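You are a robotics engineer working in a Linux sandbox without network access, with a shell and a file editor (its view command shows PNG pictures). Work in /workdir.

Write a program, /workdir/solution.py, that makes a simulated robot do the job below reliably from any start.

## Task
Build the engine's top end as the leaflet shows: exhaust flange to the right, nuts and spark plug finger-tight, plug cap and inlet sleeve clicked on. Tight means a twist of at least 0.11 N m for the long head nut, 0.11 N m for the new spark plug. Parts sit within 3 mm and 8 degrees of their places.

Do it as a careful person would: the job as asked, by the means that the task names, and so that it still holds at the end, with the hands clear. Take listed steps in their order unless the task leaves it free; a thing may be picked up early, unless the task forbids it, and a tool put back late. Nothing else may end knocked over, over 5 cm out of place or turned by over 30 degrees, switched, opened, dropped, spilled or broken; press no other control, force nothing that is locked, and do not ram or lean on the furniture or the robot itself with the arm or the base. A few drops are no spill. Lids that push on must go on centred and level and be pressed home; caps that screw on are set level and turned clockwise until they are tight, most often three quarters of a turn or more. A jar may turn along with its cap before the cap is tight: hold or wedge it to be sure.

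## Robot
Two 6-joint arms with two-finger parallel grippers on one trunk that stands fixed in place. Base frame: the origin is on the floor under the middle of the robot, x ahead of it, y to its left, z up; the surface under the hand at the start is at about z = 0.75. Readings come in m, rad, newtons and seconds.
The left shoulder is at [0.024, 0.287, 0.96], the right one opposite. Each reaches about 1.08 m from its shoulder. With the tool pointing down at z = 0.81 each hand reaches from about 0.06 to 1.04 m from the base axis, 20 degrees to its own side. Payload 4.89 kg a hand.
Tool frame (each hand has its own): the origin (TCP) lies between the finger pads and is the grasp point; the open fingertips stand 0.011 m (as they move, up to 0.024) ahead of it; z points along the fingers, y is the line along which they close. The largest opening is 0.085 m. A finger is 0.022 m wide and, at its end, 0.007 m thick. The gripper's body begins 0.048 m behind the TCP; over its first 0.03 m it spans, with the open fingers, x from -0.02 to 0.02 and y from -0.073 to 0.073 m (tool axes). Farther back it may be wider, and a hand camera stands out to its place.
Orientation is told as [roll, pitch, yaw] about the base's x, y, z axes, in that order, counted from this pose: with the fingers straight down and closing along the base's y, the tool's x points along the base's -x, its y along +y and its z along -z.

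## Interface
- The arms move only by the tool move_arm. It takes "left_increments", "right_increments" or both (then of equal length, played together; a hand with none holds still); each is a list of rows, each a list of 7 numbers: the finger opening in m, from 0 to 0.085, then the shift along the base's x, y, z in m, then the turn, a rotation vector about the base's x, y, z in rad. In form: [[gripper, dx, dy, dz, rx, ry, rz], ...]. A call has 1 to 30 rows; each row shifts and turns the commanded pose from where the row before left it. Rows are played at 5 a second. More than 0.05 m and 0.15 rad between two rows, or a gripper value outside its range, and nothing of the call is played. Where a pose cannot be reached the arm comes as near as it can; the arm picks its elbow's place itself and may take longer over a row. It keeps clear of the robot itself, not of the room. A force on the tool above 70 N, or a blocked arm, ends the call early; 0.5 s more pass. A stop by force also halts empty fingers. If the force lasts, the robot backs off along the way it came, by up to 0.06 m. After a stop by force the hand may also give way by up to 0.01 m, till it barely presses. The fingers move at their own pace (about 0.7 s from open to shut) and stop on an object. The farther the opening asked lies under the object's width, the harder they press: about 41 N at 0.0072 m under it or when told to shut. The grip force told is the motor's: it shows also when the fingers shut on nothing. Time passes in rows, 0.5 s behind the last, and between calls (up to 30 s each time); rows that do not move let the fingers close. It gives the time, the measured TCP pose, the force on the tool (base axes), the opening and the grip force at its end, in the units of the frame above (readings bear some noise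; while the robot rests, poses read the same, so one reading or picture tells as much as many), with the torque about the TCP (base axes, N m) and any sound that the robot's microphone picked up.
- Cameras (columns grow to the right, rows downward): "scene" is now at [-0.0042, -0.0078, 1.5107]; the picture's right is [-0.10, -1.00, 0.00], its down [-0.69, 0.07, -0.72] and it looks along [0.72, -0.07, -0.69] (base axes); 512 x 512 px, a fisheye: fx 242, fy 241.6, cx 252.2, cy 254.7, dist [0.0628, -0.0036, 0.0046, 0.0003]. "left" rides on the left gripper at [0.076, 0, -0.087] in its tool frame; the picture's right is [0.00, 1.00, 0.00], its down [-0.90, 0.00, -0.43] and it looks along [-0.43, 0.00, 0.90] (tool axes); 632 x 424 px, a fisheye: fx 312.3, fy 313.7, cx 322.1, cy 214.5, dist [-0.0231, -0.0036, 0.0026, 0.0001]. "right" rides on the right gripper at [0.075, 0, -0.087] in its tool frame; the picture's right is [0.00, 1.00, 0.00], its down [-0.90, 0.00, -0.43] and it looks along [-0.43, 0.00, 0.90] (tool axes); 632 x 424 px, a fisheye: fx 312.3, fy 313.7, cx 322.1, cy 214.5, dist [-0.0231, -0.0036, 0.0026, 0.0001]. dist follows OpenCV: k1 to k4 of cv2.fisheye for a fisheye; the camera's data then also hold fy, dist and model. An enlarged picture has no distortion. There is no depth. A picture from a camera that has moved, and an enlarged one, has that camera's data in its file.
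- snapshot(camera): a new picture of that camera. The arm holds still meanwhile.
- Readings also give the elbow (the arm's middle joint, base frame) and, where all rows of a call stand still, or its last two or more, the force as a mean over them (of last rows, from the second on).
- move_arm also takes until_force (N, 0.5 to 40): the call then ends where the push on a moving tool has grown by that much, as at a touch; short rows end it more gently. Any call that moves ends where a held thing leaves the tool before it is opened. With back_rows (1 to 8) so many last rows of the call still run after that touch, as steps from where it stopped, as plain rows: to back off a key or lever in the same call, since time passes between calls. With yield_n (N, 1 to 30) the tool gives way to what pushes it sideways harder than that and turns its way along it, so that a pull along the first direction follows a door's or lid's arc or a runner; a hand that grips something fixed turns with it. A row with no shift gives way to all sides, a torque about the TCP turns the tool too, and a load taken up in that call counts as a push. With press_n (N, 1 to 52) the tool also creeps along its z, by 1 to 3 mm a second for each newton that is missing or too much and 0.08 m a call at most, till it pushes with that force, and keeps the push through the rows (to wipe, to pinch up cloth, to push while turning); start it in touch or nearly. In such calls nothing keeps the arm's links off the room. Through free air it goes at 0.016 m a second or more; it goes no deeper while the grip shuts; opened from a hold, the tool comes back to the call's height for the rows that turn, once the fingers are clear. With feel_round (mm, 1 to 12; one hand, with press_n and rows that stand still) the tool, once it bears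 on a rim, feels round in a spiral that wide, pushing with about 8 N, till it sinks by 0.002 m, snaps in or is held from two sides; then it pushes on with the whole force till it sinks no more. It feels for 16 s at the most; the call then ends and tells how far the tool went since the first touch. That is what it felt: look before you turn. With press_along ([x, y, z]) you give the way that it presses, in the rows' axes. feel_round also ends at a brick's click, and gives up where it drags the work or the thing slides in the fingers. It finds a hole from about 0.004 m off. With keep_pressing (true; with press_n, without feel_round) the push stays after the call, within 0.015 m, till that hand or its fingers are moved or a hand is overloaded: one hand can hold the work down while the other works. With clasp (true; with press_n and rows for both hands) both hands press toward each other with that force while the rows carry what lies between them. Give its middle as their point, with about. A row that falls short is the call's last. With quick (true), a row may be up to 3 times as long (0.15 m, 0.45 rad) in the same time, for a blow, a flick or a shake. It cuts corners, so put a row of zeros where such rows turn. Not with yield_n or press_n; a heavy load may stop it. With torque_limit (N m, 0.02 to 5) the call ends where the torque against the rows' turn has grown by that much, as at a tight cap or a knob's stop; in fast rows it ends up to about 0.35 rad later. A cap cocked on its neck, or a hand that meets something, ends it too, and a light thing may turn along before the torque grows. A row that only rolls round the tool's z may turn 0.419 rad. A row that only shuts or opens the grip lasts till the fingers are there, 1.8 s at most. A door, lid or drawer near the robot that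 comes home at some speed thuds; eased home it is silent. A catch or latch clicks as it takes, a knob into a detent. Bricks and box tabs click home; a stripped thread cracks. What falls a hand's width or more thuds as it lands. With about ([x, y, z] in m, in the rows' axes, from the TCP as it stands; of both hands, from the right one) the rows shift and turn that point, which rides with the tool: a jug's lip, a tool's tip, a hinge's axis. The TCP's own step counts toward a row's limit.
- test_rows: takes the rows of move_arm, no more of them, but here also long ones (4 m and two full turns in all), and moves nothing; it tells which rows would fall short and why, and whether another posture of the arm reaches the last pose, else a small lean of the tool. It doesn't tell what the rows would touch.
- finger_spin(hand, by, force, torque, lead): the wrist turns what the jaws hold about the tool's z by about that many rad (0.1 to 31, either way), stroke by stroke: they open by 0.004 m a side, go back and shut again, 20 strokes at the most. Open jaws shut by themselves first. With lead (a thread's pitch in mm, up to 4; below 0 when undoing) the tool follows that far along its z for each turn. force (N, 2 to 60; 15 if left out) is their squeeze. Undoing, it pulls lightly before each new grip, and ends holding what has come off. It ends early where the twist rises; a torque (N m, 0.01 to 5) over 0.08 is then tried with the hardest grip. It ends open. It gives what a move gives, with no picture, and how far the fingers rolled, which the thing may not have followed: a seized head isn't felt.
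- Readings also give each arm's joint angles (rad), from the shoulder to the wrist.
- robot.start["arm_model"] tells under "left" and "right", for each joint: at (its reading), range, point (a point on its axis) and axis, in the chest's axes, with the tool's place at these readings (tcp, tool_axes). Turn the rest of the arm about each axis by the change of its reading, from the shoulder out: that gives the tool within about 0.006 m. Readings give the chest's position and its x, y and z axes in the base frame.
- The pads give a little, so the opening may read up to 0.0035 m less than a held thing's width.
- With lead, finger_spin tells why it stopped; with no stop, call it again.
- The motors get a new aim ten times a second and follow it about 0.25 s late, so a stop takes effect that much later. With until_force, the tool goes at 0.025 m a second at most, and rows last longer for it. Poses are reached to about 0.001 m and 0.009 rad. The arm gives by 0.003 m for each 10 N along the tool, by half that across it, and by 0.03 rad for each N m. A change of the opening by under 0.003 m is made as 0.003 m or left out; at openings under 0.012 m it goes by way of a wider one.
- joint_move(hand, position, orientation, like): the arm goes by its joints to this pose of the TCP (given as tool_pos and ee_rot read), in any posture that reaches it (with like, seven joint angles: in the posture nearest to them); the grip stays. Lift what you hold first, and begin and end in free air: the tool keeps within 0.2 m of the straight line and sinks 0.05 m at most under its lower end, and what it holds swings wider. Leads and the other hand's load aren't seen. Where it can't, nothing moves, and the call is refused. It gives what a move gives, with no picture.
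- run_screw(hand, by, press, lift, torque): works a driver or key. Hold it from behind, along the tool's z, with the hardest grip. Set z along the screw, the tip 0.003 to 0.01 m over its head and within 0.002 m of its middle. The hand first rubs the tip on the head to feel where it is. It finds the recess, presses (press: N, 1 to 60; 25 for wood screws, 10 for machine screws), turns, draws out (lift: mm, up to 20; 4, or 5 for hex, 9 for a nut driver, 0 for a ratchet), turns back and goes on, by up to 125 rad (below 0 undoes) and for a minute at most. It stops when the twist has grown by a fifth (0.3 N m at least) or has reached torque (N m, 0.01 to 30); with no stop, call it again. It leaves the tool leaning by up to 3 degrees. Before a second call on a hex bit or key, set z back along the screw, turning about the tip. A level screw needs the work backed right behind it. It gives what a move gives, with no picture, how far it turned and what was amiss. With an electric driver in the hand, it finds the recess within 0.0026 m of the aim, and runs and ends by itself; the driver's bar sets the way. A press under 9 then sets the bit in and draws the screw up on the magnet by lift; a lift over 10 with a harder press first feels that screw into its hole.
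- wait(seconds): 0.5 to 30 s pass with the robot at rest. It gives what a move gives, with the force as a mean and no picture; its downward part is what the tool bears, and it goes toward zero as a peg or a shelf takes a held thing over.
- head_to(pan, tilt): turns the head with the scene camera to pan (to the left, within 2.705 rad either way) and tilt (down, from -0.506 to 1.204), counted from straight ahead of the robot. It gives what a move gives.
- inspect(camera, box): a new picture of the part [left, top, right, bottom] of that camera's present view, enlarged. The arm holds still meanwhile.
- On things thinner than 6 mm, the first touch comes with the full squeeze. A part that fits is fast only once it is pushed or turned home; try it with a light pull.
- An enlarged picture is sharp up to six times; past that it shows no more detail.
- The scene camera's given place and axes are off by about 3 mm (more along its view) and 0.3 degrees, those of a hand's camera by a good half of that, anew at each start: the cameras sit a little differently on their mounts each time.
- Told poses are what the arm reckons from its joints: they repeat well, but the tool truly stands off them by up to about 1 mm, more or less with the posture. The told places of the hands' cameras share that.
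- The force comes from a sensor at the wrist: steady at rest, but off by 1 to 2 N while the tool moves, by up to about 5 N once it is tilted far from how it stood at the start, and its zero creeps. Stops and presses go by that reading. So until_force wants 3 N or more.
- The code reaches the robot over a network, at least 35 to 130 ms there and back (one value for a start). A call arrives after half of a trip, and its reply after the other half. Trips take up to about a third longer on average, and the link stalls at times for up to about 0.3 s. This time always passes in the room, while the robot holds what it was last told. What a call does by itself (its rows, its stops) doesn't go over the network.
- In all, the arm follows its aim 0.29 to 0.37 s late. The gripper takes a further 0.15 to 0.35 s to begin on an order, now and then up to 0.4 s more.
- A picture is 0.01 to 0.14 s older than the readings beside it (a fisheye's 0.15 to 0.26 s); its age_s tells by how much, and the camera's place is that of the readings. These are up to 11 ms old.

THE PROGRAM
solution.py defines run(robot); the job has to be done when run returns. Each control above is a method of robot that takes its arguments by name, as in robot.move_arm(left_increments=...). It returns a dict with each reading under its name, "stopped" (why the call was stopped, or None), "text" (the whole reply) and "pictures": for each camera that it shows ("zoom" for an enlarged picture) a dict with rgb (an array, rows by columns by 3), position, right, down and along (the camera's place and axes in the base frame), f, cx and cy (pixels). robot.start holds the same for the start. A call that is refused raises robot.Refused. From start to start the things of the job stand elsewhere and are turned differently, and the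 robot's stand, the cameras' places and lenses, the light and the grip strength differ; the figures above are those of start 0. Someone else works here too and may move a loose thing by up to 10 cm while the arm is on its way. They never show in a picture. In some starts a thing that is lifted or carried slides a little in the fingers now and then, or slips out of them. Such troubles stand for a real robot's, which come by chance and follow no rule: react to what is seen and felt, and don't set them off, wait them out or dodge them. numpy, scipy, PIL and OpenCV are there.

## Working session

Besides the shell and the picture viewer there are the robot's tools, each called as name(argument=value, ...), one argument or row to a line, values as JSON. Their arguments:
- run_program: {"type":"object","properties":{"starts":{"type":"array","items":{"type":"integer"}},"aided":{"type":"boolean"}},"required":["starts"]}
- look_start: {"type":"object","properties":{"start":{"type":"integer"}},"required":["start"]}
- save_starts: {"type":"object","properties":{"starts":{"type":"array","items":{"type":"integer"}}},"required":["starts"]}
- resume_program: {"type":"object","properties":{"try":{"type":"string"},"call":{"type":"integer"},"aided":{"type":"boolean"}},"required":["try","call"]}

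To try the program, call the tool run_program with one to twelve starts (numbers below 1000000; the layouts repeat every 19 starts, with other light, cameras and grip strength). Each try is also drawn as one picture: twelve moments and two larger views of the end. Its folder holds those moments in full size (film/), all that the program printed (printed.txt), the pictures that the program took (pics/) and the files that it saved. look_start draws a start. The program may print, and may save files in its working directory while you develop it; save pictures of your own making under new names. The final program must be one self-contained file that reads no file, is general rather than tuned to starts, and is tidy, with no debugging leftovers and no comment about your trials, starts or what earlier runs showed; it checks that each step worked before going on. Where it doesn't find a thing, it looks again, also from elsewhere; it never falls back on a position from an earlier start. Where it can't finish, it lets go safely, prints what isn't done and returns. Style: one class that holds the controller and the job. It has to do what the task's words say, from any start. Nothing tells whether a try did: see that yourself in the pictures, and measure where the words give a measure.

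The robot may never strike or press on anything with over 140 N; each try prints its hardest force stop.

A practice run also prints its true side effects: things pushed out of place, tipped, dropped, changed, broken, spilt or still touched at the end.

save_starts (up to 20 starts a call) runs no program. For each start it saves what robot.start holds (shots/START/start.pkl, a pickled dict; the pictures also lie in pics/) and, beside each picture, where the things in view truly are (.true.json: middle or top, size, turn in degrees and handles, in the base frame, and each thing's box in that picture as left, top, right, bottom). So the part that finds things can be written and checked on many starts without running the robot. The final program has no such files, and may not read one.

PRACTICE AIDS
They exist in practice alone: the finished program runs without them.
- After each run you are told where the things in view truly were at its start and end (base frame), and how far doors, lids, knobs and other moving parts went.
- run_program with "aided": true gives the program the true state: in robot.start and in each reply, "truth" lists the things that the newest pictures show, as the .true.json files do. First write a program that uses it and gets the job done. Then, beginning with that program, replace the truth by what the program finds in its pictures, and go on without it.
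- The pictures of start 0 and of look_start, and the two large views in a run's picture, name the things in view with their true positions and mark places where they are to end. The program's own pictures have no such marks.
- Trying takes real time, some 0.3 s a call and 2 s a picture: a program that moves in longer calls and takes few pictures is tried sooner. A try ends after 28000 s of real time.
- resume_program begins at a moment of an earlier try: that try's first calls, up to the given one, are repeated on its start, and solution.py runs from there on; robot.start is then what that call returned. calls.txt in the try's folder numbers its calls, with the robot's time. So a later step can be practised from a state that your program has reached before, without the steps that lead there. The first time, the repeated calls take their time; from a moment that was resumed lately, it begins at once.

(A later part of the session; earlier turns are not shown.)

```bash
cd /workdir && cat src/0_head.py src/b_space.py src/c1_kinds.py
```

```text
"""Builds the top end of the engine with two arms, guided by the cameras and by touch.

Every part has an edge model. A part is found by matching its model in a plan view, measured by
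fitting the model to close pictures, measured again in the fingers, put in its place under a force
guard, and looked at once more before the next step. Lengths are metres; MM marks millimetres.
"""
import itertools
import re
from types import SimpleNamespace

import cv2
import numpy as np
from scipy.spatial.transform import Rotation

MM = 0.001
UP = np.array([0.0, 0.0, 1.0])
HANDS = ("left", "right")
BENCH_HEIGHT = 0.75
WIDE_OPEN = 0.085
ROLL_LIMIT = 2.95
FAINT_EDGE = 0.02
EDGE_NOISE = 0.5 * MM
FAIR_FIT = 0.3
SEATED_FIT = 0.42
GOOD_FIT = 0.55
QUARTERS = [(1, 1), (-1, 1), (-1, -1), (1, -1)]
PICK_PLAY = 9 * MM
RELEASE_PLAY = 5 * MM
HOVER = 22 * MM
THREAD_PITCH = 1.25
FINGER_TIGHT = 0.2
TIGHT_ENOUGH = 0.15
PRESSING = 22.0
ATTEMPTS = 10


class Setback(Exception):
    """A step went wrong in a way that another attempt may put right."""


class Unfinished(Exception):
    """The job cannot go on."""




# ---------------------------------------------------------------- room for the hand

def box(pose, low, high, corner=0.0):
    """A box between two corners (mm) in a pose, its upright edges rounded by corner."""
    low, high = np.array(low) * MM, np.array(high) * MM
    return carry(pose, (low + high) / 2), pose[:3, :3], (high - low) / 2, corner * MM


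def box_distances(points, boxes):
    """Signed distances, points by boxes."""
    def outside(a, b):
        return np.hypot(np.maximum(a, 0), np.maximum(b, 0)) + np.minimum(np.maximum(a, b), 0)

    middle, axes, half, corner = (np.array(column) for column in zip(*boxes))
    x, y, z = (abs((points[None] - middle[:, None]) @ axes) - half[:, None]).T
    return outside(outside(x + corner, y + corner) - corner, z)


def hidden(points, eye, boxes):
    """Which points the boxes, taken with square corners, hide from an eye."""
    covered = np.zeros(len(points), bool)
    for middle, axes, half, _ in boxes:
        start, way = (eye - middle) @ axes, (points - eye) @ axes + 1e-12
        a, b = (-half - start) / way, (half - start) / way
        covered |= np.maximum(np.minimum(a, b).max(1), 0) < np.minimum(np.maximum(a, b).min(1), 0.998)
    return covered


def clearance(balls, boxes):
    return float((box_distances(balls[:, :3], boxes) - balls[:, 3:]).min())


def tip_reach(opening):
    """How far the fingertips stand ahead of the TCP."""
    return float(np.interp(opening / MM, [0, 12, 25, 40, 60, 85], [24.3, 24.3, 23.8, 22.5, 18.7, 11.0])) * MM


def lowest_tip(tool):
    """The height of the fingertips' lowest corner."""
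    return carry(tool, [[x, 0, tip_reach(0.02)] for x in (-0.011, 0.011)])[:, 2].min()


def hand_balls(opening):
    """The gripper with its camera as balls (x, y, z, radius) in the tool frame."""
    half, tip = opening / 2 / MM, tip_reach(opening) / MM
    balls = [(0, 0, -118, 39), (0, 0, -155, 39), (0, 0, -195, 41), (-42, 0, -92, 17), (-42, 0, -108, 17),
             (82, 0, -97, 21), (55, 0, -114, 10), (0, 0, -68, 22)]
    for side in (-1, 1):
        for x in (-7.5, 0, 7.5):
            balls += [(x, side * (half + 3.5), tip - back, 3.5) for back in (3.5, 9, 16, 24, 32)]
        for x in (-5, 5):
            balls += [(x, side * (half + 7), tip - back, 6.5) for back in (12, 22, 32)]
            balls += [(x, side * (half + out), tip - 45, 10) for out in (9, 22)]
            balls += [(x, side * (half / 2 + 38), tip / 2 - 57, 11), (x, side * 64, -68 - half / 3, 11)]
        balls += [(0, side * 20, -48, 20), (0, side * 30, -80, 21)]
    return np.array(balls) * MM


def finger_boxes(tool, opening):
    """The fingers and their links, for what they hide from the camera."""
    half, tip = opening / 2 / MM, tip_reach(opening) / MM
    return [box(tool, (-x, min(side * inner, side * outer), tip - far), (x, max(side * inner, side * outer), tip - near))
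            for side in (-1, 1) for x, inner, outer, near, far in
            ((11.5, half + 0.6, half + 8, 0, 40), (9, half + 6, half + 14, 5, 40), (20, half + 1, half + 50, 36, 110))]


def finger_edges(opening):
    """The borders of the grey strip that each finger shows the camera, in the tool frame."""
    half, tip = opening / 2 / MM, tip_reach(opening) / MM
    found = []
    for side in (-1, 1):
        inner, outer = side * (half + 1.4), side * (half + 6.5)
        found += [line([11, inner, tip - 36], [11, inner, tip - 6], side, 40),
                  line([11, outer, tip - 16], [11, outer, tip - 36], side, 40),
                  line([11, outer - side, tip - 37.4], [11, inner + side, tip - 37.4], side, 60)]
    return np.vstack(found) * [MM, MM, MM, 1, 1, 1, 1]


def unhidden(edges, eye, inside):
    """The edges from which the way to the eye does not pass through a solid."""
    steps = np.geomspace(0.8, 130, 36) * MM
    points = edges[:, None, :3] + unit(eye - edges[:, :3])[:, None] * steps[:, None]
    return edges[~inside(points.reshape(-1, 3)).reshape(len(edges), -1).any(1)]


# ---------------------------------------------------------------- the parts, in millimetres
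# A shape gives its edges as seen from an eye, tells which points lie inside it, and lists the
# boxes (low corner, high corner, rounding) that it fills.

def square(half):
    return [(a * half, b * half) for a, b in QUARTERS]


def hexagon(flat):
    return [flat / np.cos(np.pi / 6) * heading(np.pi / 6 + k * np.pi / 3)[:2] for k in range(6)]


def stud_holes(radius, z, shade=0):
    return np.vstack([ring(radius, z, x, y, shade, 16) for x, y in square(32.5)])


def post(radius, low, high, x=0.0, y=0.0):
    return (x - radius, y - radius, low), (x + radius, y + radius, high), radius


def slab(half, low, high):
    return (-half, -half, low), (half, half, high), 10


def turned_shape(sections, bore=0.0, depth=np.inf, mouth=None):
    """Sections (top, radius, is a hexagon) stacked along z, bored from a mouth at the bottom to a depth."""
    tops = np.array([section[0] for section in sections], float)
    height = tops[-1]

    def edges(eye):
        found = [ring(radius, z) for radius, z in ((mouth or bore, 0), (bore, height)) if bore and z < depth]
        for low, (high, radius, six) in zip([0, *tops], sections):
            count = int(2 + (high - low) / 1.5)
            if six:
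                found += [outline(hexagon(radius), z, count=5) for z in (low, high)]
                found += [line([*corner, low], [*corner, high], count=count) for corner in hexagon(radius)]
            else:
                found += [ring(radius, z, count=int(20 + 2 * radius)) for z in (low, high)]
                found += [flanks(eye, radius, low, high, count=count)]
        return np.vstack(found)

    def inside(points):
        radius, six = np.array(sections, float)[np.minimum(np.searchsorted(tops, points[:, 2]), len(tops) - 1), 1:].T
        out = np.hypot(points[:, 0], points[:, 1])
        flat = abs(points @ np.transpose([heading(k * np.pi / 3) for k in range(3)])).max(1)
        return ((np.where(six, flat, out) < radius - 0.15) & (abs(points[:, 2] - height / 2) < height / 2 - 0.15)
                & ((out > bore + 0.15) | (points[:, 2] > depth) | (bore == 0)))

    return dict(edges=edges, inside=inside, solids=[post(radius * (1.155 if six else 1), low, high)
                                                    for low, (high, radius, six) in zip([0, *tops], sections)])


def polished(shape, cone):
    """A tube whose sides mirror their surroundings: from within cone of its axis only the nearer end shows."""
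    def edges(eye):
        found = shape["edges"](eye)
        if abs(unit(eye)[2]) < np.cos(cone):
            return found
        return found[found[:, 2] == (found[:, 2].max() if eye[2] > 0 else 0)]

    return {**shape, "edges": edges}


def gasket_shape(bore, hole):
    found = np.vstack([outline(square(45), 1.5, count=20, trim=12), ring(bore, 1.5, count=64), stud_holes(hole, 1.5)])
    return dict(edges=lambda eye: found, inside=lambda points: points[:, 2] < 0, solids=[slab(45, 0, 1.5)])


def barrel_shape():
    found = np.vstack([outline(square(45), 70, -1, 20, trim=12), ring(28.5, 69, shade=1, count=64), stud_holes(6.05, 70, 1)])
    return dict(edges=lambda eye: found, inside=lambda points: points[:, 2] < 0,
                solids=[slab(52, 0, 65), slab(45, 0, 70), ((40, -18, 15), (66, 18, 52), 0)])


def head_shape():
    fins = [(x, y, 16.5) for x in (-15, -7.5, 0, 7.5, 15) for y in (-33.5, 33.5)]
    fins += [(side * x, 0, 15.3) for x in (20, 27.3, 34.6, 42, 49.3) for side in (-1, 1)]
    found = np.vstack([outline(square(52), 12, count=20, trim=15), stud_holes(4.6, 15, 1), stud_holes(10.2, 15),
                       ring(7.4, 18, shade=1), ring(12.7, 18),
                       *[line([x + side * 1.2, y - half, 30], [x + side * 1.2, y + half, 30], count=3)
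                         for x, y, half in fins for side in (-1, 1)]])
    middle, half = np.array([(x, y) for x, y, _ in fins]), np.array([(1.1, half) for _, _, half in fins])

    def inside(points):
        return (points[:, 2] < 29.8) & (abs(points[:, None, :2] - middle) < half).all(-1).any(-1)

    groups = [((x - wide, y - long, 0), (x + wide, y + long, 30), 0) for side in (-1, 1)
              for x, y, wide, long in ((0, side * 33.5, 16.2, 16.5), (side * 34.65, 0, 15.85, 15.3))]
    return dict(edges=lambda eye: found, inside=inside, solids=[slab(52, 0, 11.5), *groups])


def engine_shape():
    fixed = np.vstack([outline([(77.8, 95.7), (-107.6, 95.7), (-107.6, -95.7), (77.8, -95.7)], 3.6, count=24),
                       outline(square(46), 48, -1, 16, trim=12), ring(25.65, 110, shade=-1, count=48),
                       ring(11.1, 53.4, -82, shade=1), ring(13.6, 53.4, -82), stud_holes(3, 153)])

    def inside(points):
        x, y, z = points.T
        return ((np.hypot(x, y) < 26) & (z < 109)) | ((abs(x) < 60) & (abs(y) < 50) & (z < 40)) | (
            (np.hypot(x + 82, y) < 17) & (z < 50))

    solids = [((-108, -96, 0), (78, 96, 3.6), 0), ((-57, -86, 0), (-34, 86, 17), 0), ((34, -86, 0), (57, 86, 17), 0),
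              ((-102, -22, 0), (0, 22, 42), 0), ((-65, -55, 0), (65, 55, 36), 0), slab(46, 0, 48),
              post(13.6, 0, 53.4, -82), post(27.5, 0, 110), *[post(4, 0, 153, x, y) for x, y in square(32.5)]]
    return dict(edges=lambda eye: np.vstack([fixed, *[flanks(eye, 3.95, low, high, x, y, shade) for x, y in square(32.5)
                                                     for low, high, shade in ((100, 135, 1), (141, 151, 0))]]),
                inside=inside, solids=solids)


# ---------------------------------------------------------------- grips

def pinch(point, width, yaw=0.0, lean=0.0, cant=0.0, cost=0.0):
    """A grip: the tool in the part's frame, with the middle of the fingertips at a point."""
    tips = downward(np.array(point) * MM, yaw, lean) @ frame(axes=turn([cant, 0, 0]))
    return SimpleNamespace(tool=tips @ frame([0, 0, -tip_reach(width * MM)]), width=width * MM, cost=cost + abs(lean) + abs(cant))


def top_grips(depth, width, yaws=(0.0,), x=0.0, y=0.0, leans=(0, -0.12, 0.12, -0.25, 0.25), cants=(0,), cost=0.0):
    """Grips from above whose lowest finger corner stands at the height depth."""
    return [pinch((x, y, depth + 11 * abs(np.sin(lean))), width, yaw, lean, cant, cost)
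            for yaw, lean, cant in itertools.product(yaws, leans, cants)]


def side_grips(along, width, lies_at, length):
    """Grips on a part that lies on its side. Those that lean towards its top can stand it up;
    the others, and those on its two ends, serve to take it out of a tight place."""
    def depth(slant):
        return min(lies_at - 0.9 - 11 * abs(np.sin(slant)), 7)

    grips = [pinch((-depth(slant), 0, along), width, np.pi, slant - np.pi / 2) for slant in (0.44, 0.52, 0.0, -0.3, -0.5)]
    grips += [pinch((-2, 0, along), width, np.pi, -np.pi / 2, cost=0.3)]
    for side, aside in itertools.product((-1, 1), (0, -6, 6)):
        grip = pinch((aside, 0, -depth(0)), length, cost=2 + abs(aside) / 20)
        grip.tool = frame([0, 0, length / 2 * MM], np.array([[0, 0, 1], [side, 0, 0], [0, side, 0]])) @ grip.tool
        grips.append(grip)
    return grips


def web_grips(bore):
    """Grips on a gasket's web, with one finger in the bore."""
    inner = np.sqrt(bore ** 2 - 11 ** 2)
    return [grip for aside in (0, -3, 3) for grip in
            top_grips(-6, 45 - inner, SIDEWAYS, -(45 + inner) / 2, aside, (0,) if aside else (0, -0.15, 0.15),
                      (0, -0.11, 0.11, -0.2, 0.2), abs(aside) / 3)]


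def rim_grips():
    """Grips across a washer, with the fingers mostly to one side of it. The steep ones suit a washer that leans."""
    grips = []
    for aside, lean in itertools.product((-7, 7), (0, -0.12, 0.12, -0.35, 0.35, -0.65, 0.65)):
        grips.append(pinch((0, 0, 1.2), 19, 0, lean))
        grips[-1].tool = grips[-1].tool @ frame(np.array([aside, 0, 4.2]) * MM)
    return grips


def wall_grips():
    return [grip for k in range(4) for grip in
            top_grips(61, 25.7, np.add(SIDEWAYS, k * np.pi / 2), *(39.15 * heading(k * np.pi / 2)[:2]))]


def kind(name, shape, grips, count=1, period=0.0, lies=None, reversible=False, squeeze=12.0, spare=4.0, pokes=(), hue=None):
    """A sort of part.

    It looks the same after a turn by period (0: any turn). If it can lie on its side, lies is: where
    along it to grip, its width there, and the height of its axis. A grip still holds if taken higher by
    spare. pokes are ways to press on it with the fingertips. hue is a tone axis and the least amount by
    which the part outdoes steel along it.
    """
    low, high = np.min([s[0] for s in shape["solids"]], 0) * MM, np.max([s[1] for s in shape["solids"]], 0) * MM
    return SimpleNamespace(name=name, grips=grips, count=count, period=period, reversible=reversible, pokes=pokes, hue=hue,
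                           side_grips=lies and side_grips(*lies, high[2] / MM), lies_at=lies and lies[2] * MM, squeeze=squeeze * MM,
                           spare=spare * MM, low=low, high=high, height=high[2], radius=np.hypot(high[0], high[2] / 2), **shape)


SIDEWAYS = (-np.pi / 2, np.pi / 2)
ENGINE = kind("engine", engine_shape(), [], period=2 * np.pi)
DOWEL = kind("hollow dowel", polished(turned_shape([(16, 5.6, False)], 4.4), 0.72),
             top_grips(2.5, 11.5, leans=(-0.45, -0.55)) + top_grips(5, 11.5, leans=[0], cost=1),
             2, lies=(11, 11.5, 5.75), reversible=True)
FOOT_GASKET = kind("green foot gasket", gasket_shape(29.3, 6.2), web_grips(29.3), period=np.pi / 2, squeeze=3, spare=7,
                   pokes=[pinch((47, 0, 2), 0, 0, lean) for lean in (0.25, 0.35)], hue=(1, 0.13))
BARREL = kind("cylinder barrel", barrel_shape(), wall_grips(), period=2 * np.pi)
FLANGE = kind("exhaust flange", turned_shape([(10.3, 13.5, False), (14.3, 17.9, False)]), [])
HEAD_GASKET = kind("copper head gasket", gasket_shape(28.8, 4.5), web_grips(28.8), period=np.pi / 2, squeeze=3, spare=7, hue=(0, 0.4))
HEAD = kind("cylinder head", head_shape(), top_grips(18, 32.4, SIDEWAYS, y=30) + top_grips(18, 30.6, (0, np.pi), x=31, cost=0.1),
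            period=np.pi)
WASHER = kind("head washer", turned_shape([(2.4, 9.5, False)], 4.6), rim_grips(), 4, squeeze=3.5)
NUT = kind("long head nut", polished(turned_shape([(24, 6.5, True)], 4.2), 0.33), top_grips(14.5, 13, [np.pi / 2], leans=[0]),
           4, period=np.pi / 3, lies=(12, 15, 6.5), reversible=True)
PLUG = kind("new spark plug", turned_shape([(12, 7, False), (17, 10, False), (27, 10.5, True), (59, 5.9, False), (66, 3, False)]),
            top_grips(31, 11.8, [np.pi / 2], leans=[0]), period=np.pi / 3, lies=(42, 11.8, 10.5))
CAP = kind("red plug cap", turned_shape([(35, 10, False), (46, 5.5, False)], 6.3, 30), top_grips(14, 20), lies=(20, 20, 10), squeeze=8,
           pokes=top_grips(46, 0, leans=(0, -0.06, 0.06)))
SLEEVE = kind("inlet sleeve", turned_shape([(top, 18.4 if top < 13 else 17.3, False) for top in (2.7, 9, 12, 21.7, 28, 32)], 12.9, mouth=15.7),
              top_grips(13, 35), lies=(16, 36, 18.4), squeeze=6, pokes=top_grips(32, 23, leans=(0, -0.06, 0.06)))
KINDS = [DOWEL, FOOT_GASKET, BARREL, HEAD_GASKET, HEAD, WASHER, NUT, PLUG, CAP, SLEEVE]

# The bench, the walls, the shelves and the holders that are fixed beside the engine, in its frame.
GASKET_RACK = (-144, 290, 0), (85, 378, 3)
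WASHER_RAIL = (-143, -156, 0), (35, -142, 12)
PLUG_BLOCK = (-134, -361, 0), (-94, -321, 20)
BENCH = (-192, -660, -50), (410, 452, 0)
BOARDS = [GASKET_RACK, ((-143, -164, 0), (35, -134, 3)), ENGINE.solids[0][:2]]
HOLDERS = [*BOARDS[:2], ((-144, 308, 0), (85, 316, 12)), ((-144, 352, 0), (85, 360, 12)), WASHER_RAIL, PLUG_BLOCK]
WALLS = [((-600, -775, -750), (600, -675, 1500)), ((430, -700, -750), (530, 1200, 1500)), ((-35, 460, -750), (450, 1500, 1500))]


# ---------------------------------------------------------------- the leaflet

def step(sort, place, height, entry=153, let_go=None, free=None, yaw=0.0, finish="set", guide=ENGINE):
    """A part's seat in the engine's frame.

    Its bottom first meets its guide at the height entry. The hand goes no lower with it than let_go.
    If it is to be screwed or clicked on, it first has to sink to the height free without force.
    """
    sunk = free or let_go or height
    return SimpleNamespace(kind=sort, pose=upright(np.array([*place, height]) * MM, yaw), finish=finish, guide=guide,
                           entry=(entry - height) * MM, let_go=((let_go or height) - height) * MM, free=(sunk - height) * MM,
                           beyond=(sunk - height if finish == "click" else 0 if let_go else 3) * MM)


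MIDDLE, STUDS = (0, 0), square(32.5)
LEAFLET = [step(DOWEL, STUDS[1], 48), step(DOWEL, STUDS[3], 48),
           step(FOOT_GASKET, MIDDLE, 48, let_go=118),
           step(BARREL, MIDDLE, 49.5, yaw=-np.pi / 2),
           step(HEAD_GASKET, MIDDLE, 119.5, let_go=127.5),
           step(HEAD, MIDDLE, 121, let_go=131, yaw=np.pi / 2),
           *[step(WASHER, stud, 136, let_go=149.5) for stud in STUDS],
           *[step(NUT, STUDS[k], 138.4, free=150, finish="screw") for k in (0, 2, 1, 3)],
           step(PLUG, MIDDLE, 128, entry=139, free=136, finish="screw", guide=HEAD),
           step(CAP, MIDDLE, 168, entry=194, free=180, finish="click", guide=PLUG),
           step(SLEEVE, (-82, 0), 44, entry=53.4, free=50, finish="click")]


def seat_for(sort):
    return next(seat for seat in LEAFLET if seat.kind is sort)


# ---------------------------------------------------------------- measuring parts

def middle_of(sort, pose):
    return carry(pose, [0, 0, sort.height / 2])


def solids(sort, pose):
    return [box(pose, *solid) for solid in sort.solids]


def is_large(sort):
    return sort.high[0] > 0.04


def is_lying(pose):
    return bool(abs(pose[2, 2]) < 0.7)


def is_upright(pose):
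    return bool(pose[2, 2] >= 0.7)


def is_home(seat, pose):
    miss = (pose - seat.pose)[:3, 3]
    twist = wrap(yaw_of(pose) - yaw_of(seat.pose), seat.kind.period) if is_large(seat.kind) else 0
    return (np.linalg.norm(miss[:2]) < 2.5 * MM and abs(miss[2]) < (2.6 if seat.finish == "set" else 4) * MM
            and angle_between(pose[:3, 2], UP) < 0.09 and abs(twist) < 0.12)


def end_for_end(sort, pose):
    return pose @ frame([0, 0, sort.height], turn([np.pi, 0, 0]))


def likenesses(sort, pose):
    """The poses in which a part looks as it does in this one."""
    if is_lying(pose):
        return [pose, end_for_end(sort, pose)][:1 + sort.reversible]
    return [pose @ upright((0, 0, 0), yaw) for yaw in np.arange(0, 6.28, sort.period or np.pi / 12)]


def quarter_turns(pose):
    return [pose @ upright((0, 0, 0), k * np.pi / 2) for k in range(4)]


def mistakable(sort, pose):
    """The poses of a part that a plan view hardly tells from this one."""
    if sort is WASHER and pose[2, 2] < 0.99:
        hinge, foot = unit(swing(UP, pose[:3, 2])), pose[:3, 3] - sort.high[0] * np.hypot(*pose[:2, 2]) * UP
        return [frame(foot + sort.high[0] * np.sin(tilt) * UP, turn(hinge * tilt)) for tilt in (0, 0.25, 0.5, 0.7)]
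    return [pose, end_for_end(sort, pose)] if sort is SLEEVE else quarter_turns(pose)[:1 + (sort is HEAD)]


def load_balls(held):
    """A held part as balls in the tool frame."""
    low, high = held.kind.low, held.kind.high
    radius = min(0.012, (high - low).min() / 2)
    lines = [np.linspace(a + radius, b - radius, int((b - a) / 0.02) + 2) for a, b in zip(low, high)]
    points = carry(held.grip, list(itertools.product(*lines)))
    return np.column_stack([points, np.full(len(points), radius)])


def seen_edges(sort, pose, view, screens=()):
    """A part's edges, in its own frame, that neither itself, the fingers nor other boxes hide."""
    eye = carry(inverse(pose), view.pose[:3, 3])
    edges = sort.edges(eye / MM) * [MM, MM, MM, 1, 1, 1, 1]
    edges = unhidden(edges, eye, lambda points: sort.inside(points / MM))
    return edges[~hidden(carry(pose, edges[:, :3]), view.pose[:3, 3], [*screens, *view.fingers])]


def nudged(pose, values, axes, pivot):
    """A pose shifted along and turned about the given axes, the turn being about pivot."""
    spin = turn(axes @ values[3:6])
    return frame(pivot + spin @ (pose[:3, 3] - pivot) + axes @ values[:3], spin @ pose[:3, :3])


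def fit_part(sort, pose, views, spread, axes=np.eye(3), screens=()):
    """The pose of a part that suits the pictures best, and how well. spread: three shifts, three turns."""
    spread = np.array(spread, float)
    for share in (1, 0.6, 0.3):
        seen = [(view, seen_edges(sort, pose, view, screens)) for view in views]
        seen = [(view, edges[in_picture(view, carry(pose, edges[:, :3]))]) for view, edges in seen]
        seen = [(view, edges) for view, edges in seen if len(edges) > 12]
        if not seen:
            return pose, 0.0
        start, pivot = pose, middle_of(sort, pose)

        def scene(values):
            return [(view, placed(nudged(start, values, axes, pivot), edges)) for view, edges in seen]

        values, quality = fit_edges(scene, share * spread, (0.7, 0.5, 0.4), sweep=share > 0.5)
        pose = nudged(start, values, axes, pivot)
    return pose, quality


def flange_side(pose, view):
    """A barrel's pose, turned by quarters to where a picture shows its exhaust flange, and by what margin."""
    shown = [(fit_part(FLANGE, way @ lying([52 * MM, 0, 34 * MM], 0), [view], [0.5 * MM] * 3 + [0] * 3, screens=solids(BARREL, way)[:2])[1], way)
             for way in quarter_turns(pose)]
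    shown.sort(key=lambda side: -side[0])
    return shown[0][1], shown[0][0] - shown[1][0]
```

```bash
cd /workdir && cat src/d_control.py src/e1_station.py src/e2_survey.py
```

```text
class TopEndBuilder:
    """Drives the two arms and does the job."""

    def __init__(self, robot):
        self.robot = robot
        self.reading = robot.start
        self.arms = {hand: self.read_arm(hand) for hand in HANDS}
        self.engine = self.sheet = None
        self.fixtures = []
        self.loose = []
        self.fitted = []
        self.mishaps = []
        self.last_seen = None
        self.delivered = self.snapped = False

    # ------------------------------------------------------------ readings and arm geometry

    def read_arm(self, hand):
        model = self.reading["arm_model"][hand]
        point, across = np.array(model["point"]), np.array(model["axis"][1])
        wrist = point[5] + np.array(model["axis"][5]) * ((point[6] - point[5]) @ model["axis"][5])
        picture = self.reading["pictures"][hand]
        view = make_view(picture)
        return SimpleNamespace(
            base=point[0] + self.reading["chest position"], side=(point[0] - point[5]) @ across,
            upper=np.linalg.norm(np.cross(point[3] - point[0], across)),
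            fore=np.linalg.norm(np.cross(point[4] - point[3], across)),
            knuckle=np.linalg.norm(wrist - point[5]), length=np.linalg.norm(wrist - model["tcp"]),
            aim=self.tool(hand), opening=WIDE_OPEN, span=0.0, held=None, engine=None,
            lens=view, mount=inverse(self.tool(hand)) @ view.pose, correction=frame())

    def tool(self, hand):
        axes = Rotation.from_euler("xyz", self.reading[hand + "_ee_rot"]).as_matrix() @ np.diag([-1.0, 1.0, -1.0])
        return frame(self.reading[hand + "_tool_pos"], axes)

    def gap(self, hand):
        return self.reading[hand + "_finger_gap"]

    def force(self, hand):
        return np.array(self.reading[hand + "_force"])

    def is_squeezing(self, hand):
        return self.reading[hand + "_finger_force"] > 1.5

    def wrist_axes(self, hand, position, along):
        """The wrist's middle, the elbow's axis and the axis about which the tool swings."""
        arm = self.arms[hand]
        wrist = position - arm.length * along
        out = wrist[:2] - arm.base[:2]
        bearing = np.arctan2(out[1], out[0]) + np.arcsin(np.clip(arm.side / np.linalg.norm(out), -1, 1))
        across = heading(bearing + np.pi / 2)
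        return wrist, across, unit(np.cross(along, across))

    def roll(self, hand, pose):
        """The turn of the last joint at a tool pose."""
        _, _, hinge = self.wrist_axes(hand, pose[:3, 3], pose[:3, 2])
        return float(np.arctan2(-pose[:3, 1] @ hinge, -pose[:3, 0] @ hinge))

    def rolled(self, hand, position, along, roll):
        """The tool pose with this place, direction and turn of the last joint."""
        _, _, hinge = self.wrist_axes(hand, position, along)
        x = turn(-along * roll) @ -hinge
        return frame(position, np.column_stack([x, np.cross(along, x), along]))

    def spare_reach(self, hand, pose):
        """How much farther the arm could stretch at a tool pose."""
        arm = self.arms[hand]
        wrist, across, hinge = self.wrist_axes(hand, pose[:3, 3], pose[:3, 2])
        return arm.upper + arm.fore - np.linalg.norm(wrist - arm.knuckle * hinge + arm.side * across - arm.base)

    def pulled_in(self, hand, pose, spare=0.015):
        """The pose, shifted towards the arm's base as far as it takes to reach it."""
        inward = unit((self.arms[hand].base - pose[:3, 3]) * [1, 1, 0])
        for _ in range(60):
            if self.spare_reach(hand, pose) >= spare:
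                break
            pose = shifted(pose, 5 * MM * inward)
        return pose

    def arm_balls(self, hand, pose):
        """Wrist and forearm as balls in the base frame; None where the pose is out of reach."""
        arm = self.arms[hand]
        wrist, across, hinge = self.wrist_axes(hand, pose[:3, 3], pose[:3, 2])
        knuckle = wrist - arm.knuckle * hinge
        end = knuckle + arm.side * across
        span = np.linalg.norm(end - arm.base)
        awkward = pose[2, 2] > -0.25 or abs(pose[:3, 2] @ across) > 0.9 or pose[:3, 2] @ np.cross(across, UP) < -0.62
        if awkward or not 0.2 < span < arm.upper + arm.fore - 0.003 or abs(self.roll(hand, pose)) > ROLL_LIMIT:
            return None
        reach = (end - arm.base) / span
        foot = (span ** 2 + arm.upper ** 2 - arm.fore ** 2) / (2 * span)
        elbow = arm.base + foot * reach + np.sqrt(arm.upper ** 2 - foot ** 2) * np.cross(reach, across)
        return np.array([[*wrist, 0.058], [*knuckle, 0.07], [*(knuckle + end) / 2, 0.06],
                         *[[*(end + share * (elbow - end)), 0.075] for share in (0, 0.15, 0.3, 0.5, 0.75, 1)]])

    def room(self, hand, pose, boxes, opening=None, load=None):
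        """How far arm, hand and load (balls in the tool frame) keep from the boxes; -1 if out of reach."""
        limbs = self.arm_balls(hand, pose)
        if limbs is None:
            return -1.0
        balls = hand_balls(self.arms[hand].opening if opening is None else opening)
        if load is not None:
            balls = np.vstack([balls, load])
        return clearance(np.vstack([limbs, np.column_stack([carry(pose, balls[:, :3]), balls[:, 3]])]), boxes)

    # ------------------------------------------------------------ moving

    def play(self, hand, poses, **options):
        """Play tool poses as rows. Gives the reason if the arm was stopped early."""
        arm = self.arms[hand]
        for first in range(0, len(poses), 30):
            chain = [arm.aim, *poses[first:first + 30]]
            rows = [[arm.opening, *(b[:3, 3] - a[:3, 3]).tolist(), *turn_between(a[:3, :3], b[:3, :3]).tolist()]
                    for a, b in zip(chain, chain[1:])]
            self.reading = self.robot.move_arm(**{hand + "_increments": rows}, **options)
            arm.aim = chain[-1]
            self.snapped |= bool(re.search("heard:.*(snap|click)", self.reading["text"]))
            if self.reading["stopped"] or "press_n" in options:
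                arm.aim = self.tool(hand)
            if self.reading["stopped"]:
                return self.reading["stopped"]
        return None

    def path(self, hand, start, goal, pace=0.04):
        """Poses along a straight line, eased at both ends, with the last joint inside its range."""
        tip = swing(start[:3, 2], goal[:3, 2])
        first, last = self.roll(hand, start), self.roll(hand, goal)
        shift = goal[:3, 3] - start[:3, 3]
        count = int(max(1, 1.5 * np.linalg.norm(shift) / pace, 1.5 * (np.linalg.norm(tip) + abs(last - first)) / 0.14))
        while True:
            shares = np.linspace(0, 1, count + 2)[1:]
            poses = [self.rolled(hand, start[:3, 3] + s * shift, turn(s * tip) @ start[:3, 2], first + s * (last - first))
                     for s in shares ** 2 * (3 - 2 * shares)]
            if all(np.linalg.norm(turn_between(a[:3, :3], b[:3, :3])) < 0.148 for a, b in zip([start, *poses], poses)):
                return poses
            count += 1 + count // 8

    def glide(self, hand, *goals, pace=0.04):
        """Go through the goals in straight lines and come to rest."""
        arm = self.arms[hand]
        poses = [arm.aim]
        for goal in goals:
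            poses += self.path(hand, poses[-1], goal, pace)
        for _ in range(3):
            stopped = self.play(hand, poses[1:] + [poses[-1]])
            if stopped is None:
                return self.arrive(hand)
            if "left the tool" not in stopped or (arm.held is not None and not self.is_holding(hand)):
                break
            poses = [arm.aim, *poses[np.argmin([np.linalg.norm(pose - arm.aim) for pose in poses]):]]
        raise Setback(f"the {hand} arm {stopped}")

    def arrive(self, hand):
        """After a free move: give way if the hand bears on something, else take up what it has fallen short."""
        arm, push = self.arms[hand], self.force(hand)
        if np.linalg.norm(push) > PRESSING:
            self.play(hand, [shifted(arm.aim, (0.5 * MM * push + 5 * MM * unit(push)) * k / 4) for k in (1, 2, 3, 4, 4)])
            arm.aim = self.tool(hand)
            raise Setback(f"the {hand} hand has come up against something")
        if np.linalg.norm((self.tool(hand) - arm.aim)[:3, 3]) > 1.5 * MM and np.linalg.norm(push) < 3:
            arm.aim = frame(self.tool(hand)[:3, 3], arm.aim[:3, :3])

    def route(self, hand, goal):
        """Stops on the lowest way to a goal that keeps clear of everything, or None."""
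        arm = self.arms[hand]
        start, boxes = arm.aim, self.obstacles()
        load = None if arm.held is None else load_balls(arm.held)
        ends = [(pose[:3, 3], self.room(hand, pose, boxes, load=load)) for pose in (start, goal)]
        if ends[1][1] < -1.5 * MM:
            return None

        def surplus(pose):
            if np.allclose(pose, start, atol=0.008):
                return 0.0
            wanted = min(0.02, *[max(room, -0.01) + 0.3 * np.linalg.norm(pose[:3, 3] - at) for at, room in ends])
            room = self.room(hand, pose, boxes, load=load)
            return room - wanted if room > min(2 * MM, *[room for _, room in ends]) - 2 * MM else -1.0

        best, lowest = (-0.03, None), min(start[2, 3], goal[2, 3])
        for height, spare, late in itertools.product(lowest + np.arange(0, 0.33, 0.025), (0.015, 0.09), (False, True)):
            raised = [self.pulled_in(hand, shifted(pose, (height - pose[2, 3]) * UP), spare) if height > pose[2, 3] + 0.003 else pose
                      for pose in (start, goal)]
            if late:
                raised.insert(1, self.pulled_in(hand, frame((raised[0] + raised[1])[:3, 3] / 2 - [0.08, 0, 0], start[:3, :3]), spare))
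            stops = [pose for pose, before in zip([*raised, goal], [start, *raised]) if pose is not before]
            worst = np.inf
            for pose in (pose for a, b in zip([start, *stops], stops) for pose in self.path(hand, a, b, 0.02)):
                worst = min(worst, surplus(pose))
                if worst < best[0]:
                    break
            if worst > -0.002:
                return stops
            if worst > best[0]:
                best = worst, stops
        return best[1]

    def travel(self, hand, goal):
        stops = self.route(hand, goal)
        if stops is None:
            raise Setback(f"no clear way for the {hand} hand")
        self.glide(hand, *stops, pace=0.045 if self.arms[hand].held is None else 0.03)

    def settle(self, hand, goal):
        """Reach a pose closely. The arm ignores very small steps, so each correction comes from above."""
        arm = self.arms[hand]
        self.glide(hand, goal, pace=0.015)
        for _ in range(3):
            miss = goal[:3, 3] - self.tool(hand)[:3, 3]
            twist = turn_between(self.tool(hand)[:3, :3], goal[:3, :3])
            if np.linalg.norm(miss[:2]) < 0.3 * MM and abs(miss[2]) < 0.6 * MM and np.linalg.norm(twist) < 0.005:
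                return
            arm.aim = frame(goal[:3, 3] - 0.8 * miss, turn(-0.8 * twist) @ goal[:3, :3])
            self.play(hand, [shifted(goal, 3 * MM * UP), goal, goal])

    def feel(self, hand, by, force, step=2 * MM):
        """Shift the tool until the push on it grows by force. Tells whether it was stopped."""
        start, count = self.arms[hand].aim, int(np.ceil(np.linalg.norm(by) / step))
        return self.play(hand, [shifted(start, np.asarray(by) * k / count) for k in range(1, count + 1)], until_force=force) is not None

    def set_jaws(self, hand, opening):
        arm = self.arms[hand]
        arm.opening = float(np.clip(opening, 0, WIDE_OPEN))
        for _ in range(3):
            if self.play(hand, [arm.aim] * 3) is None:
                break

    def parking(self, hand):
        return downward([0.42, 0.8 * self.arms[hand].base[1], BENCH_HEIGHT + 0.33], np.pi)

    def is_parked(self, hand):
        return np.allclose(self.arms[hand].aim, self.parking(hand), atol=0.01)

    def park(self, hand):
        if not self.is_parked(hand):
            self.travel(hand, self.parking(hand))

    def take_over(self, hand):
        """Clear the bench for one hand by parking the other."""
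        self.park(HANDS[1 - HANDS.index(hand)])

    # ------------------------------------------------------------ taking pictures

    def camera(self, hand, pose):
        """The hand's camera as it would be at a tool pose."""
        arm = self.arms[hand]
        return SimpleNamespace(**{**vars(arm.lens), "pose": pose @ arm.mount @ arm.correction})

    def look(self, hand, point, radius):
        """An enlarged picture of the surroundings of a point, from where the hand stands."""
        arm, tool = self.arms[hand], self.tool(hand)
        lens = self.camera(hand, tool)
        middle = project(lens, point)
        half = max(lens.focal[0] * np.arctan(radius / np.linalg.norm(point - lens.pose[:3, 3])), 45)
        size = np.array(lens.image.shape[1::-1])
        low = np.clip(middle - half, 0, size - 60)
        high = np.clip(middle + half, low + 60, size)
        view = make_view(self.robot.inspect(camera=hand, box=[int(v) for v in (*low, *high)])["pictures"]["zoom"])
        told = frame(view.pose[:3, 3], (tool @ arm.mount)[:3, :3])
        view.lens, view.tool = told @ arm.correction, told @ inverse(arm.mount)
        view.pose = view.lens @ inverse(told) @ view.pose
        view.fingers = finger_boxes(view.tool, self.gap(hand))
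        return view

    def viewpoint(self, hand, point, distance, slant=0.15, side=None):
        """A tool pose from which the camera sees a point freely, about slant off the vertical.

        side is the wished heading from the point to the camera.
        """
        arm, boxes = self.arms[hand], self.obstacles()
        tall = [b for b in boxes if box_distances(point[None], [b])[0, 0] > 0.02]
        wish = yaw_of(arm.aim) if side is None else side
        options = itertools.product(wish + np.radians([0, 30, -30, 60, -60, 90, -90, 135, -135, 180]),
                                    slant + np.array([0, 0.2, 0.4]), (0, -0.25, 0.25, 0.5), (1, 1.3))
        costs = lambda o: abs(o[0] - wish) * (0.15 if side is None else 0.6) + 2 * (o[1] - slant) + abs(o[2]) + o[3]
        for yaw, off, lean, farther in sorted(options, key=costs):
            if not -0.02 < off - lean < 0.56:
                continue
            eye = point + distance * farther * (np.cos(off) * UP + np.sin(off) * heading(yaw))
            pose = downward((0, 0, 0), yaw, lean)
            pose = shifted(pose, eye - (pose @ arm.mount)[:3, 3])
            sight = point + np.outer(np.linspace(0.05, 1, 20), eye - point)
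            if self.room(hand, pose, boxes) > 0.015 and box_distances(sight, tall).min() > 0.008:
                return pose
        return None

    def look_from_above(self, hand, point, radius, distance, slant=0.15, side=None):
        pose = self.viewpoint(hand, point, distance, slant, side)
        if pose is None:
            return None
        self.take_over(hand)
        self.travel(hand, pose)
        return self.look(hand, point, radius)

    # ------------------------------------------------------------ the bench and the engine

    def obstacles(self, but=None):
        """Everything that a hand has to keep clear of, as boxes; the first is the bench."""
        parts = [part for part in self.loose + self.fitted if part is not getattr(but, "was", but)]
        return [*self.fixtures, *solids(ENGINE, self.engine), *[b for part in parts for b in solids(part.kind, part.pose)]]

    def find_station(self):
        """Find the engine and the leaflet with the head's camera, and map the workplace round them."""
        for pan, tilt in [(None, None), (0, 0.75), (0.3, 0.75), (-0.3, 0.75), (0, 0.55)]:
            if pan is not None:
                for hand in HANDS:
                    self.glide(hand, self.parking(hand))
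                self.robot.head_to(pan=pan, tilt=tilt)
            view = make_view(self.robot.snapshot(camera="scene")["pictures"]["scene"])
            engines = matches(plan_of(view, np.array([0.8, 0, BENCH_HEIGHT]), 0.6, 4 * MM), ENGINE_LOOK, 0.4, 4)
            if not engines or engines[0][0] < 0.27:
                continue
            engine = engines[0][1]
            sheets = matches(plan_of(view, carry(engine, [0.22, 0, 0]), 0.6, 4 * MM), SHEET_LOOK, 0.22, 4)
            if sheets and sheets[0][0] > 0.18:
                self.sheet = shifted(sheets[0][1], -engine[:3, 3])
                return self.move_map(engine)
        raise Unfinished("the engine and its leaflet are not in sight")

    def move_map(self, engine):
        self.engine = engine
        self.fixtures = [box(engine, *corners) for corners in [BENCH, *HOLDERS, *WALLS]] + solids(SHEET, shifted(self.sheet, engine[:3, 3]))

    def vantage(self, hand, roll):
        """A tool pose over the engine with this turn of the wrist, drawn back until it is clear."""
        for back in np.arange(0, 0.1, 0.01):
            pose = self.pulled_in(hand, self.rolled(hand, carry(self.engine, [-back, 0, 0.225]), -UP, roll))
            if self.room(hand, pose, self.obstacles()) > 0.025:
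                break
        return pose

    def calibrate(self, hand):
        """Measure the engine and the mount of the hand's camera together.

        Views of the engine at several turns of the wrist give the camera's tilt, and a view of
        the fingers gives its place.
        """
        arm = self.arms[hand]
        self.take_over(hand)
        arm.opening = 0.055
        views = []
        for roll in (-2.1, 0, 2.1):
            self.travel(hand, self.vantage(hand, roll))
            views.append(self.look(hand, carry(self.engine, [-0.01, 0, 0.09]), 0.125))
        fingers = self.look(hand, self.tool(hand)[:3, 3], 0.048)
        strips = placed(fingers.tool, finger_edges(self.gap(hand)))
        found = matches(plan_of(views[1], self.engine[:3, 3], 0.2, 1.5 * MM), ENGINE_LOOK, 0.03, 1)
        engine, correction = found[0][1] if found else self.engine, frame()
        for reaches in ((8, 5, 3, 2), (3, 3, 2, 1.5, 1, 0.7, 0.5, 0.5)):
            rough = reaches[0] > 3
            seen = [seen_edges(ENGINE, engine, view) for view in views]
            seen = [edges[edges[:, 2] < 5 * MM] if rough else edges for edges in seen]

            def changed(values):
                return correction @ frame(values[:3], turn(values[3:6])), nudged(engine, values[6:12], np.eye(3), engine[:3, 3])

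            def scene(values):
                mount, pose = changed(values)
                pairs = [(view, placed(shifted(pose, offset), edges))
                         for view, edges, offset in zip(views, seen, values[12:].reshape(-1, 3))]
                return [(remounted(view, mount), edges) for view, edges in pairs + [(fingers, strips)] * (not rough)]

            spread = [0.002] * 3 + [0.005] * 3 + [0.005] * 3 + [0.001, 0.001, 0.01] + [1e-6 if rough else 0.001] * 3 * len(views)
            values, quality = fit_edges(scene, spread, reaches, sweep=False)
            correction, engine = changed(values)
        arm.correction = arm.correction @ correction
        arm.engine = upright(carry(engine, [0, 0, 0.12]) - 0.12 * UP, yaw_of(engine))
        return quality

    # ------------------------------------------------------------ keeping track of the loose parts

    def parts_of(self, sort):
        return [part for part in self.loose if part.kind is sort]

    def still_loose(self, sort):
        return sort.count - sum(part.kind is sort for part in self.fitted)

    def rested(self, pattern, pose, eye):
        """A sighted pose, raised along the line of sight onto what lies under it; None if it cannot be there."""
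        middle = middle_of(pattern.kind, pose)
        under = (middle * [1, 1, 0] + (self.engine[2, 3] + MM) * UP)[None]
        if pattern.holder:
            return pose if box_distances(under, [box(self.engine, *pattern.holder)])[0, 0] < 2 * MM else None
        bases = self.fixtures + solids(ENGINE, self.engine)
        on_rack = is_large(pattern.kind) and box_distances(under, [box(self.engine, *GASKET_RACK)])[0, 0] < 2 * MM
        if box_distances(under - 2 * MM * UP, bases[:1])[0, 0] > 0 or (on_rack and pattern.kind.height < 5 * MM):
            return None
        level = max([b[0][2] + b[2][2] - self.engine[2, 3] for b, gap in zip(bases, box_distances(under, bases)[0]) if gap < 0], default=0)
        return shifted(pose, (eye - middle) * level / (eye - middle)[2]) if level < 5 * MM else None

    def screens(self, view, large):
        """The boxes that may hide a large or a small part in a picture."""
        parts = self.fitted + [part for part in self.loose if is_large(part.kind) and not large]
        return (self.fixtures[1 + len(HOLDERS):] + solids(ENGINE, self.engine)[1:] + view.fingers
                + [b for part in parts for b in solids(part.kind, part.pose)])

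    def take_stock(self, view, centre, reach, sought=(), lenience=1.0):
        """Bring the list of loose parts up to date with a picture. The kinds sought may lie any way."""
        eye, centre = view.pose[:3, 3], np.array([*centre[:2], self.engine[2, 3]])
        for large in (True, False):
            screens, seen = self.screens(view, large), []
            plan = plan_of(view, centre, reach + (0.08 if large else 0.04), (2 if large else 0.8) * MM)
            blank_out(plan, screens)

            def in_plain_sight(part, margin):
                middle = middle_of(part.kind, part.pose)
                rim = middle + ring(margin * part.kind.radius, count=8)[:, :3]
                return (is_large(part.kind) == large and abs(middle - centre)[:2].max() < reach + 0.01 * (1 - margin)
                        and in_picture(view, rim).all() and not hidden(rim, eye, screens).any())

            for pattern in PART_LOOKS:
                sort = pattern.kind
                wanted = pattern.usual or sort in sought or any(part.pattern is pattern for part in self.loose)
                if not wanted or not self.still_loose(sort) or is_large(sort) != large:
                    continue
                for score, pose in matches(plan, pattern, reach, self.still_loose(sort) + 1):
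                    part = sighting(sort, self.rested(pattern, pose, eye), eye, pattern, score / pattern.fair)
                    if part.score > (lenience if sort in sought else 1) and part.pose is not None and in_plain_sight(part, 0.5):
                        seen.append(part)
            self.loose = distinct(seen + [part for part in self.loose if not in_plain_sight(part, 1.3)])

    def hands_for(self, point):
        """The hands, the one on the point's side first."""
        return HANDS if point[1] > 0.04 else HANDS[::-1]

    def survey(self, sought, near, effort):
        """Look over the bench, beginning near a point, until all parts of the kinds sought are known.

        With more effort the views come from other sides and fainter matches count.
        """
        aims = carry(self.engine, [(x - 0.02 * effort, y + 0.05 * (effort % 2), 0) for x in (-0.08, 0.1 + 0.04 * effort)
                                   for y in (0.33, 0.17, -0.06, -0.26, -0.46)]).tolist()
        aims += [[*near[:2], self.engine[2, 3]]] * (len(sought) == 1)
        while aims and any(sum(part.score > 1 for part in self.parts_of(sort)) < self.still_loose(sort) for sort in sought):
            aims.sort(key=lambda aim: np.linalg.norm(np.subtract(aim, near)) + 0.2 * ((aim[1] > 0.04) != (near[1] > 0.04)))
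            near = np.array(aims.pop(0))
            for hand in self.hands_for(near):
                self.arms[hand].opening = WIDE_OPEN
                view = self.look_from_above(hand, near, 0.17, 0.35, 0.22, np.pi + [0, 0, 1.3, -1.3][effort % 4])
                if view is not None:
                    self.take_stock(view, near, 0.14, sought if effort else (), 0.75 if effort > 1 else 1)
                    break
```

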